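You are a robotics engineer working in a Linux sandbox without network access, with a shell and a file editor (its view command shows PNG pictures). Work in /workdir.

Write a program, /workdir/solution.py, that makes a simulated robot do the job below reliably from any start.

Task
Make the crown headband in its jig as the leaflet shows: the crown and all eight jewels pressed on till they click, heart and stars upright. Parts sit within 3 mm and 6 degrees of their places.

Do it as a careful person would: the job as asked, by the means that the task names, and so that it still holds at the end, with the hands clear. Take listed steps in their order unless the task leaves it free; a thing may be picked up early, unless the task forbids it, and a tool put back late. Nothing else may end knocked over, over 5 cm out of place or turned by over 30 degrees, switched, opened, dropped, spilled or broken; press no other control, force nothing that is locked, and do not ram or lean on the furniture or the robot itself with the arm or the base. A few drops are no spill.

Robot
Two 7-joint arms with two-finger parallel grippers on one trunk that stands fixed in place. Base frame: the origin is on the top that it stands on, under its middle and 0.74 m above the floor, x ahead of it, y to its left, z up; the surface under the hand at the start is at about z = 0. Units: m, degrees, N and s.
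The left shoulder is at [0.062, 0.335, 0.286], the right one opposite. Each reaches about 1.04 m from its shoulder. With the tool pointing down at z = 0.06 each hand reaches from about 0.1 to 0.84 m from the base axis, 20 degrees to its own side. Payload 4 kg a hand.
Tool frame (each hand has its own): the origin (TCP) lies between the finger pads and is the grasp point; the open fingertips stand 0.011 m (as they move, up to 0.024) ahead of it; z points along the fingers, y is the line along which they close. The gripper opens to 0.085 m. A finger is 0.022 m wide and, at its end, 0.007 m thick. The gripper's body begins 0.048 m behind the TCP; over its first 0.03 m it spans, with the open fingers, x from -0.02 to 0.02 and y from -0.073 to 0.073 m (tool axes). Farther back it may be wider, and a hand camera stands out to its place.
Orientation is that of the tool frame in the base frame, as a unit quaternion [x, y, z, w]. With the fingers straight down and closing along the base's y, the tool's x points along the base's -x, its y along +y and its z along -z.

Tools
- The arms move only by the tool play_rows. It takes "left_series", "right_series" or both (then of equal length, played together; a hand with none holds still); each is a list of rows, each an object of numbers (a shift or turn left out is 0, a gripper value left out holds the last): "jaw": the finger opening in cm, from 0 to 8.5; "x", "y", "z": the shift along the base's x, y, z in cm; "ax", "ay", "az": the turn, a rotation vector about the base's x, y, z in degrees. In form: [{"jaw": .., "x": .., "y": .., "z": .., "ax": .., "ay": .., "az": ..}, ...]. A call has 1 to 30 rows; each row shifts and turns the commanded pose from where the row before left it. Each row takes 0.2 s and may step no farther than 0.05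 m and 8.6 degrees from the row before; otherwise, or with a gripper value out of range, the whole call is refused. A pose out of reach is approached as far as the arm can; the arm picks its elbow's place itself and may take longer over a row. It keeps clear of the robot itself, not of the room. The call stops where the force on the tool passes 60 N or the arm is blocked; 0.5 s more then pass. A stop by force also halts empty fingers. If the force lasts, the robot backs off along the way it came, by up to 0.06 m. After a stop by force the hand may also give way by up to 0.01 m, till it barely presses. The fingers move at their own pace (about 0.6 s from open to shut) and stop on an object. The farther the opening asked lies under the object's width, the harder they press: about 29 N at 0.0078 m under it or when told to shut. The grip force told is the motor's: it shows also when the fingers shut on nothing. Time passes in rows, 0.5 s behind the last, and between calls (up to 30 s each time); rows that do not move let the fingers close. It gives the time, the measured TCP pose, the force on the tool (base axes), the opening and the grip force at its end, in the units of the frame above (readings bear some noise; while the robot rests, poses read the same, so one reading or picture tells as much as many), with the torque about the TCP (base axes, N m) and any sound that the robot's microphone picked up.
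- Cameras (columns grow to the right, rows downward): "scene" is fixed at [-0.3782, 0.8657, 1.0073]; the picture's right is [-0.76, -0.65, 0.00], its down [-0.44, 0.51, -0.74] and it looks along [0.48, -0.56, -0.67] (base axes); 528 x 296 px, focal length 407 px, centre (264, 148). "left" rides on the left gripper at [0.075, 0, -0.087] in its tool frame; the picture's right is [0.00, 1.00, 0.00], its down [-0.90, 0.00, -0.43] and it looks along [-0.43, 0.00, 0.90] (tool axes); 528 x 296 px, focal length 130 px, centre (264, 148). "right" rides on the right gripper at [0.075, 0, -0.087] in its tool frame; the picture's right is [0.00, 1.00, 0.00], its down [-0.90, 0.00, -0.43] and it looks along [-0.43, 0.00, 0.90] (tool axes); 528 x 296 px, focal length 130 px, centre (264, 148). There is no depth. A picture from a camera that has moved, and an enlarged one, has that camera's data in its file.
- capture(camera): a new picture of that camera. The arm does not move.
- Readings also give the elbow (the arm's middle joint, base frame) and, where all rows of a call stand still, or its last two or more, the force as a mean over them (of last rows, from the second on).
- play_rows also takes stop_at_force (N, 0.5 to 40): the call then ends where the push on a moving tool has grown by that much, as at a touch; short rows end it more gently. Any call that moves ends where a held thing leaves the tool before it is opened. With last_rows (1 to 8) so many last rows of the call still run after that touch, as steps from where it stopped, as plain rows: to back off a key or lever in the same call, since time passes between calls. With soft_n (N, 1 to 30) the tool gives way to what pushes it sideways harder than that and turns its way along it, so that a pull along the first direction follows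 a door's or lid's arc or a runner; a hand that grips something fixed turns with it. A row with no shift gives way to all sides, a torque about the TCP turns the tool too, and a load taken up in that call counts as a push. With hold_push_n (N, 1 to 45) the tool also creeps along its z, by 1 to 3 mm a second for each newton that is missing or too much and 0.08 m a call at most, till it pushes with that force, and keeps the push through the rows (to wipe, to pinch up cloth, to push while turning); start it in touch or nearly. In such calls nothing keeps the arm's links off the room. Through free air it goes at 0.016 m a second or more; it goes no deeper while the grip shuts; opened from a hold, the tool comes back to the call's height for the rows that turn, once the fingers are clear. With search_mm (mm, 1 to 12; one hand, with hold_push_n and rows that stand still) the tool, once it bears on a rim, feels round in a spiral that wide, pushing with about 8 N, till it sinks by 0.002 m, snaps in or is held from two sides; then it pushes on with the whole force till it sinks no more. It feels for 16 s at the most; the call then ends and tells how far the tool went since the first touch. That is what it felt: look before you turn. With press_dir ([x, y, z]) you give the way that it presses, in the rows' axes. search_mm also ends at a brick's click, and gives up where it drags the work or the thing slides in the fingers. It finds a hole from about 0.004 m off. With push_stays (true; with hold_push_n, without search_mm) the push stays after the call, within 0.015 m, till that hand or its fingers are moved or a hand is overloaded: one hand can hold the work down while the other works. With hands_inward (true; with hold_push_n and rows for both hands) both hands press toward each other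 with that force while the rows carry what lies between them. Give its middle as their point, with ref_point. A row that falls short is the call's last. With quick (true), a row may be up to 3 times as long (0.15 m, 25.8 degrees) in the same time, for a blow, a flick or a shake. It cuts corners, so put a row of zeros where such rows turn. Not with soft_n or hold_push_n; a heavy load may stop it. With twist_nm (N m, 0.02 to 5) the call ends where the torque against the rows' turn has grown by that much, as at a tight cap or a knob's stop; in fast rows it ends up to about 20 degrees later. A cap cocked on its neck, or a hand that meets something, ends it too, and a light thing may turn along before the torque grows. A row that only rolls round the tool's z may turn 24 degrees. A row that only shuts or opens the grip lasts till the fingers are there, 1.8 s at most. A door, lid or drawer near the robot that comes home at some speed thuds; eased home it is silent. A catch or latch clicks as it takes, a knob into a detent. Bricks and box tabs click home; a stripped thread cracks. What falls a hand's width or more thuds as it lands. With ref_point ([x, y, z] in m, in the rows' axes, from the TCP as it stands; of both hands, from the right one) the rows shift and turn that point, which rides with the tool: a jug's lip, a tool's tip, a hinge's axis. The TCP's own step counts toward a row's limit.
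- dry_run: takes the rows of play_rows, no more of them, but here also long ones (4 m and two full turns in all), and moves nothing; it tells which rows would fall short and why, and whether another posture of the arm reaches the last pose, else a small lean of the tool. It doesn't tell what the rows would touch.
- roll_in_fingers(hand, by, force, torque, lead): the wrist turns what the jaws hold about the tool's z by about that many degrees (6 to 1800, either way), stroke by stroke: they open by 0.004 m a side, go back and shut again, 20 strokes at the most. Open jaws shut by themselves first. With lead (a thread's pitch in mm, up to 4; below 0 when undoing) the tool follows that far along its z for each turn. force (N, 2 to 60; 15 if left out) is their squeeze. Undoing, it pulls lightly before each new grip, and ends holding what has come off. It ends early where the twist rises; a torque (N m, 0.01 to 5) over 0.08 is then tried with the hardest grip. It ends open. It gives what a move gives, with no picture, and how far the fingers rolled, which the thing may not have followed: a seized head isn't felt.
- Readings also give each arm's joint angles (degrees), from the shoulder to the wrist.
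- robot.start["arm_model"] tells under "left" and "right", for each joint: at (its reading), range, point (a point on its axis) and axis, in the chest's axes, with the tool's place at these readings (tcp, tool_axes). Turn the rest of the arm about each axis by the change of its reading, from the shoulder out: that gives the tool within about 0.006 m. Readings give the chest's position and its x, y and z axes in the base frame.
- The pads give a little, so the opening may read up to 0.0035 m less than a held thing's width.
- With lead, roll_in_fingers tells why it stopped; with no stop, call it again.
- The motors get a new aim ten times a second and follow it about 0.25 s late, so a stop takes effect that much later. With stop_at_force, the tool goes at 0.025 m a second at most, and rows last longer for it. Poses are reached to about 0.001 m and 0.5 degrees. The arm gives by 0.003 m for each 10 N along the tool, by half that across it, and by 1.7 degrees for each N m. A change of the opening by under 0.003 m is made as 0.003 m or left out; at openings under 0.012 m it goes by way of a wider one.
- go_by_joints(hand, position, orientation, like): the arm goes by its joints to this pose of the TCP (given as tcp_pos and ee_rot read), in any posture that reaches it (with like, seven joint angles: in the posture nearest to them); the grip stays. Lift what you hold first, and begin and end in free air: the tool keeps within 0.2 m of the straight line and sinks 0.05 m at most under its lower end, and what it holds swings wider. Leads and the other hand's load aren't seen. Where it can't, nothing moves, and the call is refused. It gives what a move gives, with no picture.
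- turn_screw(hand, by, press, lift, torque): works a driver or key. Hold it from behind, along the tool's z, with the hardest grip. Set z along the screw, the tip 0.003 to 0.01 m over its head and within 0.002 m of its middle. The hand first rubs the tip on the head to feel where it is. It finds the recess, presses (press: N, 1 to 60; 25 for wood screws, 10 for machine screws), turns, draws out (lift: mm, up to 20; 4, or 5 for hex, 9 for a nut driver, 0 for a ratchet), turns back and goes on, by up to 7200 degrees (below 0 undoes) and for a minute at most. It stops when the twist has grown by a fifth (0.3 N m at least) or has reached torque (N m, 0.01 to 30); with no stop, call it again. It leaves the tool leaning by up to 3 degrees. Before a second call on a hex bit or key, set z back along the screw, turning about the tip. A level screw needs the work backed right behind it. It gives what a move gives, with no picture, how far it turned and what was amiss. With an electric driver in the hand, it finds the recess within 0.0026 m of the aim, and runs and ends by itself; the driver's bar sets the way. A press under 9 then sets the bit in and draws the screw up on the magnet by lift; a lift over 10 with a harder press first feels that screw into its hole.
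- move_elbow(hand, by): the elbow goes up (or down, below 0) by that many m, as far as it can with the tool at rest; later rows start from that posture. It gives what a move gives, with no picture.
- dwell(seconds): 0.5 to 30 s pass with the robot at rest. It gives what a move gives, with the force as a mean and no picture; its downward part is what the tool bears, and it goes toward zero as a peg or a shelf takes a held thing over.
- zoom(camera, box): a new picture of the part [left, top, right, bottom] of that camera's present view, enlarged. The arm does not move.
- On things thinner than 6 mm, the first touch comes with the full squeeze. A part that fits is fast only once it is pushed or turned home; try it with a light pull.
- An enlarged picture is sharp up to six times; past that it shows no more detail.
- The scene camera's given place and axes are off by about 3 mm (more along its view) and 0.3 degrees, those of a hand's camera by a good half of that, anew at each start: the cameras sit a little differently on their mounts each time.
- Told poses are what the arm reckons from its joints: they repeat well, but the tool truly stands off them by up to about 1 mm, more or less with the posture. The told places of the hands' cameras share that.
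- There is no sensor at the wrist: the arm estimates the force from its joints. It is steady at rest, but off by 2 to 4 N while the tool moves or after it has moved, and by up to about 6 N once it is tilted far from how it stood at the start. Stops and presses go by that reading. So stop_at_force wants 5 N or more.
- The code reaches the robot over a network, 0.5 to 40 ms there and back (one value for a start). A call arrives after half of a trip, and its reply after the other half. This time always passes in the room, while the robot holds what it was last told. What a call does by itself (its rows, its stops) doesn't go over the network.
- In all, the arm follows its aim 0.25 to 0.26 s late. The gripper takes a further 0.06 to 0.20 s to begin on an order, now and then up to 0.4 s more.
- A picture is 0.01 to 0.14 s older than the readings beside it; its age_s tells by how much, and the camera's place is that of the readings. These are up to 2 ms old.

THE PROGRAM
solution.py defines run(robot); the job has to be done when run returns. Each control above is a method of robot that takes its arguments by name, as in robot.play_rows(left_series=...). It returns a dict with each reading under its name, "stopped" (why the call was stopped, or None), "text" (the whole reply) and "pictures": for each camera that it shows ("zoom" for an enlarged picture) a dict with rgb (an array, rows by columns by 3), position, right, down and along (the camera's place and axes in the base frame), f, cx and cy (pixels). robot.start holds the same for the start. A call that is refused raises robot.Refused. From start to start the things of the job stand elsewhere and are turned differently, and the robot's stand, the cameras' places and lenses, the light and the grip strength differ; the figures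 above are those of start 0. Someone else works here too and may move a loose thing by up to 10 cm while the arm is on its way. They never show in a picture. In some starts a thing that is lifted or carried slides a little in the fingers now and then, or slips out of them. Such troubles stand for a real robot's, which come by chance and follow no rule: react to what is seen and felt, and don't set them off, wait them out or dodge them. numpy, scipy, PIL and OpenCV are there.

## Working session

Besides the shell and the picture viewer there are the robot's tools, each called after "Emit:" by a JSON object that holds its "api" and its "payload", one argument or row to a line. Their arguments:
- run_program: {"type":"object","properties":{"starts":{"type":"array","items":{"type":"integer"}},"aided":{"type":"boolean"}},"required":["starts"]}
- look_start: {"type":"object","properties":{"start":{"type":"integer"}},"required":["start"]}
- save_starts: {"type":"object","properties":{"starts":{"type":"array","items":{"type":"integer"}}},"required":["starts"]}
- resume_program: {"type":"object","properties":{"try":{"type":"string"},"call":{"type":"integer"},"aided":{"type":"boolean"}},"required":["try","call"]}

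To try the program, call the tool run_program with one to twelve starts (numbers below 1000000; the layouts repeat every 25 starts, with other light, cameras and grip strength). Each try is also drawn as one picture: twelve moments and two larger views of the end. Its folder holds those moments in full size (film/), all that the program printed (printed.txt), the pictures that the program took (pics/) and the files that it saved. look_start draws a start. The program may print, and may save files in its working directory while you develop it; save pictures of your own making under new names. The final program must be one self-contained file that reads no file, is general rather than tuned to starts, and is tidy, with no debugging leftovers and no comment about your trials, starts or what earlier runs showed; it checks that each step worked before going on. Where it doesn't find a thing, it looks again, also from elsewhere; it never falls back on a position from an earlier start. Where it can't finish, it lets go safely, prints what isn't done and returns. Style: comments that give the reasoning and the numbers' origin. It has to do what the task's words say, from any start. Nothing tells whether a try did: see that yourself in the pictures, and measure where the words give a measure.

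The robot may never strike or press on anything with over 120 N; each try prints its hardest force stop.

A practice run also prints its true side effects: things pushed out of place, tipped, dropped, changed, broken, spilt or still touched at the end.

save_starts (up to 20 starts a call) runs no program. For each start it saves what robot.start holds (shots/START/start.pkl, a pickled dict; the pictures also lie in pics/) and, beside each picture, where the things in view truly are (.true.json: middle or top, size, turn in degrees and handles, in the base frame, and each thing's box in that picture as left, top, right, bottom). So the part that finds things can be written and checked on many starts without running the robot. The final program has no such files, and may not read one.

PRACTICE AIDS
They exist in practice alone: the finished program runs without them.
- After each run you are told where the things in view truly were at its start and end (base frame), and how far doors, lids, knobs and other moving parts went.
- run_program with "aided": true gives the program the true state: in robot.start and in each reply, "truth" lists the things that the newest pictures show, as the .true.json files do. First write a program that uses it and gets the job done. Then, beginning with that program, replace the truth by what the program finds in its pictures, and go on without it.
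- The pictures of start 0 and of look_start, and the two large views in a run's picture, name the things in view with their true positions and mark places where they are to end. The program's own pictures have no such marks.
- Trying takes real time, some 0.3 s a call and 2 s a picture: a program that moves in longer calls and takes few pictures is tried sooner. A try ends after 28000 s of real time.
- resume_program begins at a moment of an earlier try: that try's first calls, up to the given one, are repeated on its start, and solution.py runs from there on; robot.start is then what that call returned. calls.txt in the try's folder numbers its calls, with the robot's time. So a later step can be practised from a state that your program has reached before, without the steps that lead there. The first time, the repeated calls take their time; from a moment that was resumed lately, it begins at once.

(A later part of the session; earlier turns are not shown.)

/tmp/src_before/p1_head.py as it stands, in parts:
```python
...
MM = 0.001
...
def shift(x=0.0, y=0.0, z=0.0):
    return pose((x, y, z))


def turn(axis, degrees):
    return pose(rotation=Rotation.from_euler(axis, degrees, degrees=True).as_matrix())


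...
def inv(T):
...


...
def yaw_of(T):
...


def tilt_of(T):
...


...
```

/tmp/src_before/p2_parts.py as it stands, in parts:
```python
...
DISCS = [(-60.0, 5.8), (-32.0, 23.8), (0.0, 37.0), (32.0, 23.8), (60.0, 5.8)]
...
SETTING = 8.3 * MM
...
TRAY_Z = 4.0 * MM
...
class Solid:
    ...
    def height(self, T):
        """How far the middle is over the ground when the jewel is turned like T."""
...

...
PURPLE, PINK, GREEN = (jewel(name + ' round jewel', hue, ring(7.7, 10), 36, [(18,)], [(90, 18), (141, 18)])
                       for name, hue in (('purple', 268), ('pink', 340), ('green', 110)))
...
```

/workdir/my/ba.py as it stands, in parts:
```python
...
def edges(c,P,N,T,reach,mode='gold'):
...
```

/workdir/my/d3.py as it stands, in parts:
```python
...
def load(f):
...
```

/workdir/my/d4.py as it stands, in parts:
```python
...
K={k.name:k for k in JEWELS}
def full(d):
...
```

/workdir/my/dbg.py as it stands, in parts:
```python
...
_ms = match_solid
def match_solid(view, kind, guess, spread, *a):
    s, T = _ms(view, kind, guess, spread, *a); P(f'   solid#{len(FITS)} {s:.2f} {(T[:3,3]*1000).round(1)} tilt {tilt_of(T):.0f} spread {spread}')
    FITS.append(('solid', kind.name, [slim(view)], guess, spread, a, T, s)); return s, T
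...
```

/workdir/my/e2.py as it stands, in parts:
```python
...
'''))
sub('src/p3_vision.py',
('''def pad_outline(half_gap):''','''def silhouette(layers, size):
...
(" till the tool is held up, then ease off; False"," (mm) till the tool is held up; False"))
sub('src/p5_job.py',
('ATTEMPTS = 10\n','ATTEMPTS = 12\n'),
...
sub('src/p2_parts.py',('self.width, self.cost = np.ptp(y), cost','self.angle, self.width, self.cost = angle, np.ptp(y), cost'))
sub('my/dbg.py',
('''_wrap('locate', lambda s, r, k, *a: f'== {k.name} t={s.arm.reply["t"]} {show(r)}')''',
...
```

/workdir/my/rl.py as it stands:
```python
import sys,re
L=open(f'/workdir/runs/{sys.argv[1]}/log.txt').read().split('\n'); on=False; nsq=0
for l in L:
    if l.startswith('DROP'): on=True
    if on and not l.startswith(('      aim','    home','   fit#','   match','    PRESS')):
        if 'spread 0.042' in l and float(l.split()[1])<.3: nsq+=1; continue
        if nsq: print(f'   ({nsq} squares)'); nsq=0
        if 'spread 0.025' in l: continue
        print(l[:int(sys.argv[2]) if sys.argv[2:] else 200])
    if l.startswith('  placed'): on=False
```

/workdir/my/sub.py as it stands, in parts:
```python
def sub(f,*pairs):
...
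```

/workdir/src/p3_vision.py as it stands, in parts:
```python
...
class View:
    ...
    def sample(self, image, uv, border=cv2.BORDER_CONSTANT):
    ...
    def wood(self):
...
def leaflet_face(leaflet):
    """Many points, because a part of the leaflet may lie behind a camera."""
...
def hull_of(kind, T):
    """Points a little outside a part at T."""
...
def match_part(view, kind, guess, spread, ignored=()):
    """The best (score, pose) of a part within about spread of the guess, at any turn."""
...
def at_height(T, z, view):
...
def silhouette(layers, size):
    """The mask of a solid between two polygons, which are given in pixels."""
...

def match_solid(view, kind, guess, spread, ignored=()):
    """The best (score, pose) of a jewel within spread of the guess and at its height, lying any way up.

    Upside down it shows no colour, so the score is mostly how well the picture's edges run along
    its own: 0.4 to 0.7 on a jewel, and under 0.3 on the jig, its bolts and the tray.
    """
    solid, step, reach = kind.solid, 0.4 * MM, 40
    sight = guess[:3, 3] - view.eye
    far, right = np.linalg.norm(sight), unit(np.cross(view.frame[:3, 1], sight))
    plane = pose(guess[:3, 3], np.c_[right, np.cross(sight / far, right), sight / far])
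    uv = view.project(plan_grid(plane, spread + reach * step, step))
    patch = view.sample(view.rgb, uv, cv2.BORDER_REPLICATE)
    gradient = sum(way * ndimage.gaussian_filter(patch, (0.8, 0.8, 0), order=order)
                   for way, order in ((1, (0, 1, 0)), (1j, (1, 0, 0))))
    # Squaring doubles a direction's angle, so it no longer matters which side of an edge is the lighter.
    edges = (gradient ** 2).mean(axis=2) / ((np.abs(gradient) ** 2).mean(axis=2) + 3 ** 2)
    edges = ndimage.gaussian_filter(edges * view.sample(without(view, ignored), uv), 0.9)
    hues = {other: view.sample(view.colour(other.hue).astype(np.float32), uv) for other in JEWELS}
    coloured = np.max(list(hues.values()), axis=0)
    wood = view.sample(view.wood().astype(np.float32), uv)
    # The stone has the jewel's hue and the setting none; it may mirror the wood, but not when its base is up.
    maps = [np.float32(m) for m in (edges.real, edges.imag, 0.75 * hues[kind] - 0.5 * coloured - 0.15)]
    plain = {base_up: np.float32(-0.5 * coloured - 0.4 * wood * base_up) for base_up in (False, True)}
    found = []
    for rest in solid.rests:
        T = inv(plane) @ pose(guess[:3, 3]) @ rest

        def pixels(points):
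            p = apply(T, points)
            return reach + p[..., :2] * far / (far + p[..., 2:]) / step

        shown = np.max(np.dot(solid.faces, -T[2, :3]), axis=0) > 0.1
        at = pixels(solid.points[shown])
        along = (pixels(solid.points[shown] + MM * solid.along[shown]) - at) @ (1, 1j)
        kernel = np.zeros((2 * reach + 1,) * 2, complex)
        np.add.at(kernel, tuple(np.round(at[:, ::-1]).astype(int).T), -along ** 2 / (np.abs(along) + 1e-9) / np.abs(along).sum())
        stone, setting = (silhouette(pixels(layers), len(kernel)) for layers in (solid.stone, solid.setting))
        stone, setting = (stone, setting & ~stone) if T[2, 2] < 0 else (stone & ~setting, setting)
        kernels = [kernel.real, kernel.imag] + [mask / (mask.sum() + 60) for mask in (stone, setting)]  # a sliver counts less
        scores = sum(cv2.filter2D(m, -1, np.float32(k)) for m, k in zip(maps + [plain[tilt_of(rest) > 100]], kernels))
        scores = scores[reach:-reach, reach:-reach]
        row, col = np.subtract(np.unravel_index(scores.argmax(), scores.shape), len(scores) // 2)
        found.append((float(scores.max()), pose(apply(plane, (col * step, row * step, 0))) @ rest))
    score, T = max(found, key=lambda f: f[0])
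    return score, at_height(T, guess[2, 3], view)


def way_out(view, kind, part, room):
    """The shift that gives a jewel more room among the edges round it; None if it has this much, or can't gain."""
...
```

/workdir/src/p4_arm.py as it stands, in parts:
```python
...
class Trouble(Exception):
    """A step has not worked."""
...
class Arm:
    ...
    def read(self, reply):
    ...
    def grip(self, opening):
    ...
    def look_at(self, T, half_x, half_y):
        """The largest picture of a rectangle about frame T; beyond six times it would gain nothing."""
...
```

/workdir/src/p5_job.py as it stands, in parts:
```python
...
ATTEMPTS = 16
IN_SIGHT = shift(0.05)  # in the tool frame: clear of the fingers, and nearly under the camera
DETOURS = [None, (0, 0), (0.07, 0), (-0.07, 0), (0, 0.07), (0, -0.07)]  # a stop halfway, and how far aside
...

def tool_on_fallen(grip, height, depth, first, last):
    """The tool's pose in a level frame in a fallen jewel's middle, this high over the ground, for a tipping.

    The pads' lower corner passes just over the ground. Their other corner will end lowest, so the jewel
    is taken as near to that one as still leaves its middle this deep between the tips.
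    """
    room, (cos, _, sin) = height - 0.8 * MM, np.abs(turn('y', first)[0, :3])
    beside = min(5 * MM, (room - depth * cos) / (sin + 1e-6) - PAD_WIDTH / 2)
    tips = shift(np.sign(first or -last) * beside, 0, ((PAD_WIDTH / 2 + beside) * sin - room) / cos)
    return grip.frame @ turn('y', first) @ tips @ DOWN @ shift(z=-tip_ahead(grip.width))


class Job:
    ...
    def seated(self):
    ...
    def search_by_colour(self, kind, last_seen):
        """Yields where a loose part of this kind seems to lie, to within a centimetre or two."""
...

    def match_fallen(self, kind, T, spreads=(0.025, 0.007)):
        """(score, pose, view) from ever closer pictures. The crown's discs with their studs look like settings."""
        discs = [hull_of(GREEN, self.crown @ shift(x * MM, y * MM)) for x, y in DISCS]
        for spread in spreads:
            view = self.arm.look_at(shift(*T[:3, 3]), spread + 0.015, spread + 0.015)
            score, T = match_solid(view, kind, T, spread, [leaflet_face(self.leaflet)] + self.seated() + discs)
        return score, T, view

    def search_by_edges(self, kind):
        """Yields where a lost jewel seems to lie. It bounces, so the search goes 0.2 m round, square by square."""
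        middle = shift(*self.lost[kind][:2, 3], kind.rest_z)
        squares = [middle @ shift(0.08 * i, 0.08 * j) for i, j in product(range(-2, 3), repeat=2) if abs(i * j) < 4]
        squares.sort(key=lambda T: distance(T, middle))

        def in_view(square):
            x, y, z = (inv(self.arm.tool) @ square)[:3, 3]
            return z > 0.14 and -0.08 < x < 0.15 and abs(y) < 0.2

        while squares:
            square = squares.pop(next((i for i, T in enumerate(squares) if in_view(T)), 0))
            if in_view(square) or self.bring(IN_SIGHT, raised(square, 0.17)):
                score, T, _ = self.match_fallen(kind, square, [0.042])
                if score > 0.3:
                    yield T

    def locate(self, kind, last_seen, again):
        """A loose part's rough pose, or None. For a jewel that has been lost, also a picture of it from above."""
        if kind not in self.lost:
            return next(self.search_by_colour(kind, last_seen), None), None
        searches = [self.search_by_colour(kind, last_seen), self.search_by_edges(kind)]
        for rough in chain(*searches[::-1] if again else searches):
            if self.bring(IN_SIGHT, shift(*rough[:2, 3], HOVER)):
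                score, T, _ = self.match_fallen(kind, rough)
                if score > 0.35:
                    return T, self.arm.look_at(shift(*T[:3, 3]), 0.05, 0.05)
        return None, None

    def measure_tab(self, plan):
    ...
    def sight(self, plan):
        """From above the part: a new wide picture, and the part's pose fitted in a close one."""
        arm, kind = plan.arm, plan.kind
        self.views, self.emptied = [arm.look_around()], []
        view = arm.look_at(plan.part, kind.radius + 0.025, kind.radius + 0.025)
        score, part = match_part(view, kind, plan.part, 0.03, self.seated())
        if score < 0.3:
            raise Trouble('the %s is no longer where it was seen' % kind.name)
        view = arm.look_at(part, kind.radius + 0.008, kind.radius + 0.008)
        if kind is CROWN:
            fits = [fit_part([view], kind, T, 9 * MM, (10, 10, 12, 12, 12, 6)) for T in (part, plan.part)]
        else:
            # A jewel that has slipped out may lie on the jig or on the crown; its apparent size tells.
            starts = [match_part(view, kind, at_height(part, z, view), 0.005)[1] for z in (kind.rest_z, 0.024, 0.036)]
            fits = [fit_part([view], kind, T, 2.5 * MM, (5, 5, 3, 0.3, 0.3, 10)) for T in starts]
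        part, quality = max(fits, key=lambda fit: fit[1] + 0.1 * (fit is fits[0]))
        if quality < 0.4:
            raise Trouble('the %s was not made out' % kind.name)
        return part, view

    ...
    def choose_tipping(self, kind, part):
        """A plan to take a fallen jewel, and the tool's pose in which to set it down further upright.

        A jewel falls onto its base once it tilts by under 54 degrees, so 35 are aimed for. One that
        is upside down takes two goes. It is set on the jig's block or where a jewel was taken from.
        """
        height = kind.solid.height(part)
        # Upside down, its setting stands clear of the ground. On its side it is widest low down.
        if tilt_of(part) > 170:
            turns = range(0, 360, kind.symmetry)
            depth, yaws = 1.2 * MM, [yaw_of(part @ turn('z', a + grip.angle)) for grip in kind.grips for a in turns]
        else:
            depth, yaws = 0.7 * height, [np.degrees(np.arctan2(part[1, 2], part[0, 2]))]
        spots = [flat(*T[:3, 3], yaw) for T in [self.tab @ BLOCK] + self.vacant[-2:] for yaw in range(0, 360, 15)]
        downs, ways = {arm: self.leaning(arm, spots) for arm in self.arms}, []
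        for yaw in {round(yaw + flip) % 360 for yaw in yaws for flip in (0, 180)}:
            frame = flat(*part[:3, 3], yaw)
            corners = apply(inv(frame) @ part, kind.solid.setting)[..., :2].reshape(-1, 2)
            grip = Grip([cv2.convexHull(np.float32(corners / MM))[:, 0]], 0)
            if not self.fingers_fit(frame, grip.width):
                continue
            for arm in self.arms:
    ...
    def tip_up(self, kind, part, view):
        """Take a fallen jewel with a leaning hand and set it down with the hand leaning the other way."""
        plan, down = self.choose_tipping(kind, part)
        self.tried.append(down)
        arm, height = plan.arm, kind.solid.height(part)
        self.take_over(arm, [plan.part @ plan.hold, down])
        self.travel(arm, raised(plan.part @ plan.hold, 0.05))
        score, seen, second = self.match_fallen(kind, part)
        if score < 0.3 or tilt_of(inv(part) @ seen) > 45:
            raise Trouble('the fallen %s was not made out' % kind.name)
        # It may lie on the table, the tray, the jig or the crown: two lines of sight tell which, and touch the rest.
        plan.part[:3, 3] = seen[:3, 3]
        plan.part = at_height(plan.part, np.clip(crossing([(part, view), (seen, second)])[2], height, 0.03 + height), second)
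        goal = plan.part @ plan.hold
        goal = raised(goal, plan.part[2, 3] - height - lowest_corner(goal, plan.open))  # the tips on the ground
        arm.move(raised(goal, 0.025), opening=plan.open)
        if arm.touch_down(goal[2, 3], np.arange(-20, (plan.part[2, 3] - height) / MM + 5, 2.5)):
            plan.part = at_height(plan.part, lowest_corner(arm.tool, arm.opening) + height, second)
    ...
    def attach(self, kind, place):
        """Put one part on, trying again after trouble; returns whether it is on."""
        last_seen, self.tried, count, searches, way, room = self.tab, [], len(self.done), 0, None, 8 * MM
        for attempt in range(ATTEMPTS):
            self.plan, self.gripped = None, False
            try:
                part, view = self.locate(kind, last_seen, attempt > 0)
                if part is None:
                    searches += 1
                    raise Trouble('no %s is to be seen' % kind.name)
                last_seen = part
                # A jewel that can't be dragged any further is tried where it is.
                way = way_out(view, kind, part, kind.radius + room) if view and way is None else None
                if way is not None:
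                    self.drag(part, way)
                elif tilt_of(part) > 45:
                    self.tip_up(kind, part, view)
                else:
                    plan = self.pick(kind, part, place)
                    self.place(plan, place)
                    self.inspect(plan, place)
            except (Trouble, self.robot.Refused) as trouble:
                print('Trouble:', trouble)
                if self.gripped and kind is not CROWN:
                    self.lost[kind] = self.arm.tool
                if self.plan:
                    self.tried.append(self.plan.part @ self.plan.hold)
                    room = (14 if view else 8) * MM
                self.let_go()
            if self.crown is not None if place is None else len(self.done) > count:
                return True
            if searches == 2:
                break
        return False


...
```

```bash
cd /workdir && python3 - <<'EOF'
import sys; sys.path.insert(0,'my')
from sub import sub
sub('src/p3_vision.py',
('''def match_solid(view, kind, guess, spread, ignored=()):
    """The best (score, pose) of a jewel within spread of the guess and at its height, lying any way up.
''','''def match_solid(view, kind, rests, guess, spread, ignored):
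    """The best (score, pose) of a jewel within spread of the guess and at its height, turned like one of the rests.
'''),
("""    wood = view.sample(view.wood().astype(np.float32), uv)
    # The stone has the jewel's hue and the setting none; it may mirror the wood, but not when its base is up.
    maps = [np.float32(m) for m in (edges.real, edges.imag, 0.75 * hues[kind] - 0.5 * coloured - 0.15)]
    plain = {base_up: np.float32(-0.5 * coloured - 0.4 * wood * base_up) for base_up in (False, True)}
    found = []
    for rest in solid.rests:
""","""    wood = view.sample(view.wood().astype(np.float32), uv)
    # The stone has the jewel's hue and the setting none. Its sides may mirror the wood, but an upturned base can't.
    maps = np.float32([edges.real, edges.imag, 0.75 * hues[kind] - 0.5 * coloured - 0.15, -0.5 * coloured, -0.4 * wood])
    found = []
    for rest in rests:
"""),
("""        kernels = [kernel.real, kernel.imag] + [mask / (mask.sum() + 60) for mask in (stone, setting)]  # a sliver counts less
        scores = sum(cv2.filter2D(m, -1, np.float32(k)) for m, k in zip(maps + [plain[tilt_of(rest) > 100]], kernels))
        scores = scores[reach:-reach, reach:-reach]
""","""        masks = [stone, setting] + [silhouette(pixels(solid.setting[[0, 0]]), len(kernel))] * int(tilt_of(rest) > 100)
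        kernels = [kernel.real, kernel.imag] + [mask / (mask.sum() + 60) for mask in masks]  # a sliver counts less
        scores = sum(cv2.filter2D(m, -1, np.float32(k)) for m, k in zip(maps, kernels))[reach:-reach, reach:-reach]
"""))
sub('src/p5_job.py',
('''    def match_fallen(self, kind, T, spreads=(0.025, 0.007)):
        """(score, pose, view) from ever closer pictures. The crown's discs with their studs look like settings."""
        discs = [hull_of(GREEN, self.crown @ shift(x * MM, y * MM)) for x, y in DISCS]
        for spread in spreads:
            view = self.arm.look_at(shift(*T[:3, 3]), spread + 0.015, spread + 0.015)
            score, T = match_solid(view, kind, T, spread, [leaflet_face(self.leaflet)] + self.seated() + discs)
        return score, T, view
''','''    def match_fallen(self, kind, rests, T, spreads=(0.025, 0.007)):
        """(score, pose, view) from ever closer pictures. The crown's discs with their studs look like settings."""
        discs = [hull_of(GREEN, self.crown @ shift(x * MM, y * MM)) for x, y in DISCS]
        ignored = [leaflet_face(self.leaflet)] + self.seated() + discs
        for spread in spreads:
            view = self.arm.look_at(shift(*T[:3, 3]), spread + 0.015, spread + 0.015)
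            guesses = [at_height(T, z, view) for z in LEVELS] if spread < 0.01 else [T]
            score, T = max((match_solid(view, kind, rests, guess, spread, ignored) for guess in guesses), key=lambda m: m[0])
        return score, T, view
'''),
("self.match_fallen(kind, square, [0.042])","self.match_fallen(kind, kind.solid.rests, square, [0.042])"),
("self.match_fallen(kind, rough)","self.match_fallen(kind, kind.solid.rests, rough)"),
("""        score, seen, second = self.match_fallen(kind, part)
        if score < 0.3 or tilt_of(inv(part) @ seen) > 45:
""","""        score, seen, second = self.match_fallen(kind, [T for T in kind.solid.rests if tilt_of(inv(part) @ T) < 25], part)
        if score < 0.25:
"""),
("""            # A jewel that has slipped out may lie on the jig or on the crown; its apparent size tells.
            starts = [match_part(view, kind, at_height(part, z, view), 0.005)[1] for z in (kind.rest_z, 0.024, 0.036)]
""","""            starts = [match_part(view, kind, at_height(part, z, view), 0.005)[1] for z in LEVELS]
"""),
("IN_SIGHT =","# A jewel that has slipped out may lie on the jig or on the crown, not only on the tray; its apparent size tells.\nLEVELS = (TRAY_Z + SETTING, 0.024, 0.036)\nIN_SIGHT ="),
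('''def tool_on_fallen(grip, height, depth, first, last):
    """The tool's pose in a level frame in a fallen jewel's middle, this high over the ground, for a tipping.

    The pads' lower corner passes just over the ground. Their other corner will end lowest, so the jewel
    is taken as near to that one as still leaves its middle this deep between the tips.
    """
    room, (cos, _, sin) = height - 0.8 * MM, np.abs(turn('y', first)[0, :3])
''','''def tool_on_fallen(kind, part, grip, first, last):
    """The tool's pose in a level frame in a fallen jewel's middle, for a tipping from the first lean to the last.

    The pads' lower corner passes just over the ground. Their other corner will end lowest, so the jewel
    is taken as near to that one as a safe hold allows: the pads have to reach all its corners, which
    from above takes the least depth.
    """
    room, (cos, _, sin) = kind.solid.height(part) - 0.8 * MM, np.abs(turn('y', first)[0, :3])
    depth = 1.5 * MM if tilt_of(part) > 170 and abs(first) <= 30 else 0.75 * room
'''),
("""        height = kind.solid.height(part)
        # Upside down, its setting stands clear of the ground. On its side it is widest low down.
        if tilt_of(part) > 170:
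            turns = range(0, 360, kind.symmetry)
            depth, yaws = 1.2 * MM, [yaw_of(part @ turn('z', a + grip.angle)) for grip in kind.grips for a in turns]
        else:
            depth, yaws = 0.7 * height, [np.degrees(np.arctan2(part[1, 2], part[0, 2]))]
""","""        if tilt_of(part) > 170:
            yaws = [yaw_of(part @ turn('z', a + grip.angle)) for grip in kind.grips for a in range(0, 360, kind.symmetry)]
        else:
            yaws = [np.degrees(np.arctan2(part[1, 2], part[0, 2]))]
"""),
("tool_on_fallen(grip, height, depth, first, last)","tool_on_fallen(kind, part, grip, first, last)"),
("count, searches, way, room = self.tab, [], len(self.done), 0, None, 8 * MM","count, searches, way = self.tab, [], len(self.done), 0, None"),
("way_out(view, kind, part, kind.radius + room)","way_out(view, kind, part, kind.radius + 14 * MM)"),
("                    room = (14 if view else 8) * MM\n",""),
)
sub('my/dbg.py',("""def match_solid(view, kind, guess, spread, *a):
    s, T = _ms(view, kind, guess, spread, *a)""","""def match_solid(view, kind, rests, guess, spread, *a):
    s, T = _ms(view, kind, rests, guess, spread, *a)"""))
EOF
cat > my/d7.py <<'EOF'
# re-match stored 'solid' pictures at all levels
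exec(open('/workdir/my/d4.py').read().split("\nif __name__")[0])
def best(v,k,rests,g,sp,ign=()):
    r=[match_solid(v,k,rests,at_height(g,z,v),sp,ign) for z in (.0123,.024,.036)]
    return ' '.join(f'{s:.2f}/{tilt_of(T):3.0f}' for s,T in r)
if sys.argv[1]=='D':
    for i,r in enumerate(D):
        if r['views']: k=K[r['kind']]; print(i,r['kind'][:4],r['t']['tilt'],round(r['p'][2]*1000),'|',best(full(r['views'][1]),k,k.solid.rests,shift(*r['p']),.007))
else:
    F=pickle.load(open(f'/workdir/runs/{sys.argv[1]}/fits.pkl','rb'))
    for i,f in enumerate(F):
        if f[0]=='solid' and f[4]==.007: k=K[f[1]]; print(i,f[1][:4],f'{f[7]:.2f}/{tilt_of(f[6]):3.0f}',(f[6][:2,3]*1000).round(),'|',best(full(f[2][0]),k,k.solid.rests,f[3],.007,*f[5]))
EOF
export OMP_NUM_THREADS=1; (python3 my/d7.py D > /tmp/o1 & (for r in 029_start12 029_start1 026_start16; do python3 my/d7.py $r; echo; done) > /tmp/o2; wait); cat /tmp/o1 /tmp/o2
```

```text
0 red  180 10 | 0.69/180 0.58/180 0.50/180
1 blue 180 6 | 0.68/180 0.53/180 0.33/180
3 purp 0 10 | 0.62/  0 0.56/  0 0.38/  0
4 pink 0 6 | 0.68/  0 0.60/  0 0.43/  0
6 gree 180 6 | 0.63/180 0.51/180 0.42/141
7 gree 180 10 | 0.54/180 0.50/180 0.35/141
8 red  0 10 | 0.63/  0 0.60/  0 0.45/  0
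9 blue 180 6 | 0.54/180 0.33/180 0.31/180
10 purp 0 26 | 0.47/  0 0.62/  0 0.55/  0
11 pink 141 11 | 0.44/141 0.39/  0 0.40/  0
13 gree 90 25 | 0.54/ 90 0.57/ 90 0.51/ 90
14 red  0 6 | 0.72/  0 0.63/  0 0.59/  0
16 blue 180 6 | 0.53/180 0.30/180 0.24/180
17 purp 90 7 | 0.44/ 90 0.31/ 90 0.18/ 90
18 pink 0 6 | 0.69/  0 0.62/  0 0.53/  0
19 pink 90 7 | 0.47/ 90 0.39/ 90 0.37/141
20 gree 90 7 | 0.59/ 90 0.48/ 90 0.42/ 90
21 gree 90 7 | 0.42/ 90 0.36/ 90 0.26/ 90
22 blue 180 6 | 0.47/180 0.37/180 0.27/180
23 blue 180 6 | 0.64/180 0.46/180 0.32/180
24 purp 180 6 | 0.40/141 0.33/180 0.27/180
25 pink 0 24 | 0.44/  0 0.55/  0 0.50/  0
26 pink 180 6 | 0.62/180 0.56/180 0.41/141
27 gree 0 10 | 0.66/  0 0.61/  0 0.48/  0
28 gree 180 10 | 0.70/180 0.63/180 0.54/141
29 red  24 11 | 0.46/  0 0.36/  0 0.29/  0
30 blue 0 33 | 0.53/  0 0.67/  0 0.73/  0
31 blue 180 10 | 0.54/180 0.48/180 0.31/180
34 gree 0 10 | 0.57/  0 0.56/  0 0.41/  0
36 blue 0 6 | 0.56/  0 0.43/  0 0.29/  0
37 purp 180 6 | 0.49/180 0.28/141 0.26/141
39 gree 141 11 | 0.41/141 0.34/141 0.32/180
40 gree 0 6 | 0.64/  0 0.58/  0 0.50/  0
23 red  0.34/  0 [ 299. -303.] | 0.34/  0 0.48/  0 0.74/  0
42 red  0.29/ 90 [ 309. -317.] | 0.29/ 90 0.30/ 90 0.27/ 90
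45 red  0.32/  0 [ 168. -264.] | 0.33/  0 0.38/  0 0.32/  0
48 red  0.32/  0 [ 299. -304.] | 0.32/  0 0.45/  0 0.75/  0
67 red  0.14/180 [ 404. -126.] | 0.14/180 0.13/180 0.14/180
71 red  0.29/ 90 [ 308. -317.] | 0.29/ 90 0.29/ 90 0.27/ 90

39 blue 0.16/ 90 [ 303. -405.] | 0.16/ 90 0.15/ 90 0.12/ 90
50 blue 0.46/ 90 [ 374. -342.] | 0.46/ 90 0.35/ 90 0.25/ 90
53 blue 0.46/ 90 [ 375. -343.] | 0.46/ 90 0.31/ 90 0.25/ 90
56 blue 0.50/ 90 [ 375. -342.] | 0.50/ 90 0.43/ 90 0.38/ 90
60 blue 0.52/ 90 [ 377. -353.] | 0.52/ 90 0.44/ 90 0.35/ 90
62 blue 0.52/ 90 [ 378. -354.] | 0.52/ 90 0.34/ 90 0.26/ 90
66 blue 0.66/180 [ 217. -338.] | 0.66/180 0.74/180 0.53/180
70 blue 0.66/180 [ 228. -330.] | 0.67/180 0.74/180 0.54/180
72 blue 0.26/  0 [ 226. -351.] | 0.26/  0 0.45/180 0.20/180
77 blue 0.67/180 [ 229. -330.] | 0.68/180 0.74/180 0.56/180
80 blue 0.30/  0 [ 237. -349.] | 0.31/180 0.53/180 0.27/180
87 blue 0.56/180 [ 230. -330.] | 0.56/180 0.69/180 0.56/180
91 blue 0.55/180 [ 246. -339.] | 0.55/180 0.70/180 0.54/180
93 blue 0.32/  0 [ 235. -328.] | 0.32/180 0.51/180 0.22/  0
100 blue 0.72/180 [ 246. -343.] | 0.72/180 0.79/180 0.55/180
103 blue 0.28/  0 [ 229. -334.] | 0.28/  0 0.45/180 0.20/180
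109 blue 0.71/180 [ 246. -343.] | 0.71/180 0.76/180 0.54/180
112 blue 0.34/  0 [ 228. -345.] | 0.34/180 0.58/180 0.28/180
118 blue 0.72/180 [ 247. -343.] | 0.72/180 0.77/180 0.54/180
121 blue 0.26/  0 [ 242. -359.] | 0.27/180 0.46/180 0.21/180
126 blue 0.68/180 [ 242. -340.] | 0.68/180 0.75/180 0.52/180
129 blue 0.61/180 [ 245. -338.] | 0.63/180 0.71/180 0.56/180
135 blue 0.66/180 [ 244. -341.] | 0.67/180 0.74/180 0.53/180
138 blue 0.34/  0 [ 244. -328.] | 0.35/180 0.53/180 0.22/  0
144 blue 0.69/180 [ 244. -341.] | 0.69/180 0.76/180 0.55/180
147 blue 0.20/180 [ 236. -354.] | 0.34/180 0.50/180 0.33/180
150 blue 0.63/180 [ 244. -341.] | 0.64/180 0.72/180 0.53/180
153 blue 0.28/  0 [ 250. -354.] | 0.39/180 0.55/180 0.34/180

23 red  0.66/ 90 [145. -26.] | 0.66/ 90 0.50/ 90 0.32/ 90
25 red  0.69/ 90 [147. -27.] | 0.69/ 90 0.35/ 90 0.32/  0
30 red  0.48/ 90 [140. -19.] | 0.48/ 90 0.45/ 90 0.34/ 90
32 red  0.57/ 90 [139. -20.] | 0.57/ 90 0.53/ 90 0.47/ 90
38 red  0.43/180 [141.   2.] | 0.30/  0 0.32/  0 0.27/  0
40 red  0.31/ 90 [127. -18.] | 0.31/ 90 0.27/ 90 0.19/ 90
46 red  0.38/ 90 [125. -18.] | 0.38/ 90 0.36/ 90 0.26/ 90
48 red  0.39/  0 [137. -15.] | 0.39/  0 0.32/ 90 0.21/  0
54 red  0.42/180 [140.   2.] | 0.30/  0 0.31/  0 0.28/  0
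56 red  0.37/ 90 [125. -16.] | 0.37/ 90 0.38/ 90 0.29/ 90
61 red  0.48/180 [140.   0.] | 0.36/  0 0.39/  0 0.36/  0
63 red  0.33/180 [140.   6.] | 0.31/ 90 0.30/ 90 0.29/ 90
69 red  0.42/180 [141.   1.] | 0.30/  0 0.34/  0 0.31/  0
71 red  0.31/180 [149.  -2.] | 0.30/ 90 0.30/ 90 0.28/ 90
76 red  0.41/180 [141.   1.] | 0.28/  0 0.32/  0 0.29/  0
78 red  0.33/ 90 [126. -18.] | 0.33/ 90 0.28/ 90 0.19/ 90
84 red  0.48/180 [140.   0.] | 0.35/  0 0.41/  0 0.36/  0
86 red  0.36/ 90 [125. -17.] | 0.36/ 90 0.24/ 90 0.27/ 90
91 red  0.49/180 [140.   1.] | 0.36/  0 0.40/  0 0.37/  0
93 red  0.33/180 [140.   6.] | 0.29/ 90 0.29/ 90 0.28/ 90
99 red  0.41/180 [141.   1.] | 0.29/  0 0.33/  0 0.31/  0
101 red  0.33/ 90 [126. -19.] | 0.33/ 90 0.29/ 90 0.19/ 90
```

```bash
cd /workdir && python3 - <<'EOF'
import sys; sys.path.insert(0,'my')
from sub import sub
sub('src/p5_job.py',
("""        searches = [self.search_by_colour(kind, last_seen), self.search_by_edges(kind)]
""","""        searches, found = [self.search_by_colour(kind, last_seen), self.search_by_edges(kind)], []
"""),
("""                if score > 0.35:
                    return T, self.arm.look_at(shift(*T[:3, 3]), 0.05, 0.05)
        return None, None
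""","""                # What still lies where the last attempt was made may be only a bolt, so other finds go first.
                rank = score - 0.1 * (np.linalg.norm((T - last_seen)[:2, 3]) < 5 * MM)
                if score > 0.33:
                    found.append((rank, T, self.arm.look_at(shift(*T[:3, 3]), 0.05, 0.05)))
                if rank > 0.42:
                    break
        return max(found, key=lambda f: f[0], default=(0, None, None))[1:]
"""))
sub('src/p3_vision.py',("0.4 to 0.7 on a jewel, and under 0.3 on the jig, its bolts and the tray.","0.4 to 0.8 on a jewel, up to 0.4 on the jig's bolts, and under 0.3 elsewhere."))
EOF
./build.sh my/drop2.py; cat > my/rs.sh <<'EOF'
cd /workdir; for r in "$@"; do echo "=== $r"; python3 my/rl.py $r 150 | grep -v "spread 0.042\|squares)\|TRUTH before\|let go\|  plan \|picked\|felt\|solid#\|TROUBLE place Trouble('the hand was st" | sed 's/  */ /g; s/ round jewel//; s/yaw [-0-9.]* tilt [0-9.]* TILT/TILT/' ; done
EOF
```

```text
1782 solution.py
```

Emit:
{"api": "run_program", "payload": {
  "starts": [1,12,5,2,13,20],
  "aided": true
}}

```text
start 1: the program ran to its end; ended at 1603 s after 1313 calls; force stops 0; side effects: none; picture: runs/030_start1/film.png
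truly, at the start (base frame, m): gold crown middle [0.161, -0.157, 0.008], turned 65.0 degrees; red heart jewel middle [0.414, -0.499, 0.01], turned -49.0 degrees; blue star jewel middle [0.449, -0.435, 0.01], turned -60.0 degrees; blue star jewel middle [0.382, -0.56, 0.01], turned -94.0 degrees; green round jewel middle [0.352, -0.464, 0.01], turned -74.0 degrees; pink round jewel middle [0.428, -0.546, 0.01], turned -65.0 degrees; purple round jewel middle [0.462, -0.484, 0.01], turned -74.0 degrees; pink round jewel middle [0.366, -0.512, 0.01], turned -54.0 degrees; green round jewel middle [0.476, -0.532, 0.01], turned -74.0 degrees; leaflet middle [0.544, -0.16, 0.133], turned -57.0 degrees; jewel tray middle [0.414, -0.498, 0.005], turned -74.0 degrees; pink headband middle [0.246, -0.32, 0.016], turned -45.0 degrees
truly, at the end (base frame, m): gold crown middle [0.307, -0.271, 0.023], turned -50.0 degrees; red heart jewel middle [0.298, -0.278, 0.033], turned -50.0 degrees; blue star jewel middle [0.274, -0.259, 0.033], turned -51.0 degrees; blue star jewel middle [0.313, -0.305, 0.033], turned -51.0 degrees; green round jewel middle [0.354, -0.464, 0.01], turned -74.0 degrees; pink round jewel middle [0.43, -0.546, 0.01], turned -65.0 degrees; purple round jewel middle [0.319, -0.233, 0.028], turned -134.0 degrees; pink round jewel middle [0.368, -0.512, 0.01], turned -54.0 degrees; green round jewel middle [0.478, -0.532, 0.01], turned -74.0 degrees; jewel tray middle [0.416, -0.498, 0.005], turned -74.0 degrees; pink headband middle [0.247, -0.322, 0.016], turned -50.0 degrees; leaflet middle [0.544, -0.16, 0.133], turned -57.0 degrees
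Trouble: something is in the way of the hand at the crown
Trouble: the hand was stopped on its way
Trouble: the hand was stopped on its way
Trouble: the hand was stopped on its way
Trouble: neither arm can take the purple round jewel to its place
Trouble: the fallen purple round jewel was not made out
Trouble: the purple round jewel did not click
Trouble: the fallen purple round jewel was not made out
Trouble: no purple round jewel is to be seen
Trouble: no purple round jewel is to be seen
Not done: purple round jewel, pink round jewel, pink round jewel, green round jewel, green round jewel

start 12: the program ran to its end; ended at 1586 s after 1408 calls; force stops 0; side effects: none; picture: runs/030_start12/film.png
truly, at the start (base frame, m): gold crown middle [0.139, -0.175, 0.013], turned -141.0 degrees; red heart jewel middle [0.387, -0.5, 0.01], turned -41.0 degrees; blue star jewel middle [0.414, -0.432, 0.01], turned -52.0 degrees; blue star jewel middle [0.364, -0.565, 0.01], turned -86.0 degrees; green round jewel middle [0.322, -0.474, 0.01], turned -66.0 degrees; pink round jewel middle [0.409, -0.545, 0.01], turned -57.0 degrees; purple round jewel middle [0.433, -0.479, 0.01], turned -66.0 degrees; pink round jewel middle [0.342, -0.52, 0.01], turned -46.0 degrees; green round jewel middle [0.454, -0.524, 0.01], turned -66.0 degrees; leaflet middle [0.487, -0.059, 0.133], turned -37.0 degrees; jewel tray middle [0.388, -0.499, 0.005], turned -66.0 degrees
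truly, at the end (base frame, m): gold crown middle [0.301, -0.265, 0.023], turned -45.0 degrees; red heart jewel middle [0.294, -0.273, 0.033], turned -45.0 degrees; blue star jewel middle [0.266, -0.256, 0.033], turned 27.0 degrees; blue star jewel middle [0.309, -0.299, 0.033], turned 25.0 degrees; green round jewel middle [0.262, -0.22, 0.033], turned -8.0 degrees; pink round jewel middle [0.34, -0.272, 0.033], turned -46.0 degrees; purple round jewel middle [0.326, -0.24, 0.033], turned 57.0 degrees; pink round jewel middle [0.294, -0.227, 0.033], turned 27.0 degrees; green round jewel middle [0.347, -0.305, 0.033], turned -118.0 degrees; pink headband middle [0.245, -0.321, 0.016], turned -45.0 degrees; jewel tray middle [0.365, -0.515, 0.005], turned -64.0 degrees; leaflet middle [0.487, -0.059, 0.133], turned -37.0 degrees
Trouble: the hand was stopped on its way
Trouble: the hand was stopped on its way
Trouble: it found no way there; nothing moved
Trouble: it found no way there; nothing moved
Trouble: it found no way there; nothing moved
Trouble: the hand was stopped on its way
Trouble: the hand was stopped on its way
Trouble: the hand was stopped on its way
Trouble: the green round jewel is no longer where it was seen
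Trouble: it found no way there; nothing moved
The crown and all eight jewels have clicked into their places.

start 5: the program ran to its end; ended at 1595 s after 1385 calls; force stops 0; side effects: none; picture: runs/030_start5/film.png
truly, at the start (base frame, m): gold crown middle [0.095, -0.177, 0.017], turned 137.0 degrees; red heart jewel middle [0.353, -0.561, 0.01], turned -16.0 degrees; blue star jewel middle [0.35, -0.489, 0.01], turned -27.0 degrees; blue star jewel middle [0.359, -0.63, 0.01], turned -61.0 degrees; green round jewel middle [0.283, -0.565, 0.01], turned -41.0 degrees; pink round jewel middle [0.391, -0.593, 0.01], turned -32.0 degrees; purple round jewel middle [0.387, -0.523, 0.01], turned -41.0 degrees; pink round jewel middle [0.321, -0.598, 0.01], turned -21.0 degrees; green round jewel middle [0.424, -0.556, 0.01], turned -41.0 degrees; leaflet middle [0.497, -0.171, 0.133], turned -43.0 degrees; jewel tray middle [0.354, -0.56, 0.005], turned -41.0 degrees; pink headband middle [0.246, -0.32, 0.016], turned -45.0 degrees
truly, at the end (base frame, m): gold crown middle [0.302, -0.264, 0.023], turned -45.0 degrees; red heart jewel middle [0.294, -0.271, 0.033], turned -45.0 degrees; blue star jewel middle [0.267, -0.255, 0.033], turned 26.0 degrees; blue star jewel middle [0.311, -0.299, 0.033], turned -118.0 degrees; green round jewel middle [0.262, -0.218, 0.033], turned 28.0 degrees; pink round jewel middle [0.295, -0.225, 0.033], turned 29.0 degrees; purple round jewel middle [0.327, -0.239, 0.033], turned -45.0 degrees; pink round jewel middle [0.34, -0.271, 0.033], turned 135.0 degrees; green round jewel middle [0.347, -0.303, 0.033], turned 63.0 degrees; pink headband middle [0.245, -0.319, 0.016], turned -46.0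 degrees; leaflet middle [0.497, -0.171, 0.133], turned -43.0 degrees; jewel tray middle [0.354, -0.56, 0.005], turned -41.0 degrees
Trouble: it found no way there; nothing moved
Trouble: the blue star has moved
Trouble: the hand was stopped on its way
Trouble: it found no way there; nothing moved
Trouble: the hand was stopped on its way
Trouble: the hand was stopped on its way
Trouble: the hand was stopped on its way
Trouble: the hand was stopped on its way
The crown and all eight jewels have clicked into their places.

start 2: the program ran to its end; ended at 843 s after 669 calls; force stops 0; side effects: none; picture: runs/030_start2/film.png
truly, at the start (base frame, m): gold crown middle [0.13, 0.114, 0.016], turned -22.0 degrees; red heart jewel middle [0.223, -0.292, 0.01], turned -61.0 degrees; blue star jewel middle [0.271, -0.238, 0.01], turned -72.0 degrees; blue star jewel middle [0.179, -0.346, 0.01], turned -106.0 degrees; green round jewel middle [0.171, -0.246, 0.01], turned -86.0 degrees; pink round jewel middle [0.228, -0.342, 0.01], turned -77.0 degrees; purple round jewel middle [0.274, -0.288, 0.01], turned -86.0 degrees; pink round jewel middle [0.174, -0.295, 0.01], turned -66.0 degrees; green round jewel middle [0.278, -0.338, 0.01], turned -86.0 degrees; leaflet middle [0.487, -0.086, 0.133], turned -94.0 degrees; pink headband middle [0.148, -0.1, 0.016], turned -90.0 degrees; jewel tray middle [0.224, -0.292, 0.005], turned -86.0 degrees
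truly, at the end (base frame, m): gold crown middle [0.226, -0.099, 0.023], turned -90.0 degrees; red heart jewel middle [0.216, -0.1, 0.033], turned -90.0 degrees; blue star jewel middle [0.209, -0.129, 0.033], turned -89.0 degrees; blue star jewel middle [0.208, -0.071, 0.033], turned -163.0 degrees; green round jewel middle [0.231, -0.159, 0.033], turned -89.0 degrees; pink round jewel middle [0.249, -0.067, 0.033], turned -54.0 degrees; purple round jewel middle [0.262, -0.099, 0.033], turned -93.0 degrees; pink round jewel middle [0.249, -0.131, 0.033], turned -54.0 degrees; green round jewel middle [0.231, -0.039, 0.033], turned -90.0 degrees; pink headband middle [0.147, -0.099, 0.016], turned -90.0 degrees; jewel tray middle [0.224, -0.291, 0.005], turned -86.0 degrees; leaflet middle [0.487, -0.086, 0.133], turned -94.0 degrees
Trouble: the hand was stopped on its way
The crown and all eight jewels have clicked into their places.

start 13: the program ran to its end; ended at 868 s after 720 calls; force stops 0; side effects: none; picture: runs/030_start13/film.png
truly, at the start (base frame, m): gold crown middle [0.146, -0.056, 0.007], turned 82.0 degrees; red heart jewel middle [0.393, -0.476, 0.01], turned -6.0 degrees; blue star jewel middle [0.376, -0.406, 0.01], turned -17.0 degrees; blue star jewel middle [0.411, -0.543, 0.01], turned -51.0 degrees; green round jewel middle [0.324, -0.492, 0.01], turned -31.0 degrees; pink round jewel middle [0.436, -0.501, 0.01], turned -22.0 degrees; purple round jewel middle [0.419, -0.433, 0.01], turned -31.0 degrees; pink round jewel middle [0.367, -0.518, 0.01], turned -11.0 degrees; green round jewel middle [0.461, -0.458, 0.01], turned -31.0 degrees; leaflet middle [0.48, -0.102, 0.133], turned -46.0 degrees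; jewel tray middle [0.393, -0.475, 0.005], turned -31.0 degrees; pink headband middle [0.211, -0.284, 0.016], turned -45.0 degrees
truly, at the end (base frame, m): gold crown middle [0.268, -0.23, 0.023], turned -47.0 degrees; red heart jewel middle [0.26, -0.238, 0.033], turned -46.0 degrees; blue star jewel middle [0.275, -0.264, 0.033], turned 26.0 degrees; blue star jewel middle [0.234, -0.22, 0.033], turned 24.0 degrees; green round jewel middle [0.274, -0.31, 0.019], turned 117.0 degrees; pink round jewel middle [0.262, -0.192, 0.033], turned 26.0 degrees; purple round jewel middle [0.294, -0.206, 0.033], turned 26.0 degrees; pink round jewel middle [0.306, -0.238, 0.033], turned 132.0 degrees; green round jewel middle [0.23, -0.184, 0.033], turned 25.0 degrees; jewel tray middle [0.393, -0.475, 0.005], turned -31.0 degrees; pink headband middle [0.211, -0.284, 0.016], turned -47.0 degrees; leaflet middle [0.48, -0.102, 0.133], turned -46.0 degrees
Trouble: the hand was stopped on its way
Trouble: the hand was stopped on its way
Trouble: it found no way there; nothing moved
Trouble: it found no way there; nothing moved
Trouble: no clear way for the right arm
Trouble: no clear way for the right arm
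Trouble: no clear way for the left arm
Trouble: it found no way there; nothing moved
Trouble: it found no way there; nothing moved
Trouble: no green round jewel is to be seen
Trouble: it found no way there; nothing moved
Trouble: it found no way there; nothing moved
Trouble: no clear way for the right arm
Trouble: no clear way for the right arm
Trouble: no clear way for the left arm
Trouble: no green round jewel is to be seen
Not done: green round jewel

start 20: the program ran to its end; ended at 1232 s after 1051 calls; force stops 0; side effects: none; picture: runs/030_start20/film.png
truly, at the start (base frame, m): gold crown middle [0.136, -0.211, 0.01], turned 37.0 degrees; red heart jewel middle [0.437, -0.518, 0.01], turned -51.0 degrees; blue star jewel middle [0.475, -0.456, 0.01], turned -62.0 degrees; blue star jewel middle [0.403, -0.578, 0.01], turned -96.0 degrees; green round jewel middle [0.377, -0.481, 0.01], turned -76.0 degrees; pink round jewel middle [0.45, -0.565, 0.01], turned -67.0 degrees; purple round jewel middle [0.486, -0.505, 0.01], turned -76.0 degrees; pink round jewel middle [0.389, -0.529, 0.01], turned -56.0 degrees; green round jewel middle [0.499, -0.553, 0.01], turned -76.0 degrees; leaflet middle [0.426, -0.1, 0.133], turned -57.0 degrees; jewel tray middle [0.438, -0.517, 0.005], turned -76.0 degrees; pink headband middle [0.246, -0.32, 0.016], turned -45.0 degrees
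truly, at the end (base frame, m): gold crown middle [0.303, -0.265, 0.023], turned -46.0 degrees; red heart jewel middle [0.295, -0.272, 0.033], turned -46.0 degrees; blue star jewel middle [0.27, -0.255, 0.033], turned -48.0 degrees; blue star jewel middle [0.311, -0.298, 0.033], turned -45.0 degrees; green round jewel middle [0.348, -0.305, 0.033], turned -46.0 degrees; pink round jewel middle [0.341, -0.272, 0.033], turned 27.0 degrees; purple round jewel middle [0.329, -0.24, 0.033], turned -46.0 degrees; pink round jewel middle [0.297, -0.226, 0.033], turned -8.0 degrees; green round jewel middle [0.265, -0.218, 0.033], turned -12.0 degrees; pink headband middle [0.246, -0.319, 0.016], turned -46.0 degrees; leaflet middle [0.426, -0.1, 0.133], turned -57.0 degrees; jewel tray middle [0.44, -0.519, 0.005], turned -76.0 degrees
Trouble: the crown has slipped in the fingers, or out of them
Trouble: the hand was stopped on its way
Trouble: something is in the way of the hand at the red heart
Trouble: the hand was stopped on its way
Trouble: it found no way there; nothing moved
Trouble: it found no way there; nothing moved
Trouble: it found no way there; nothing moved
The crown and all eight jewels have clicked into their places.
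```

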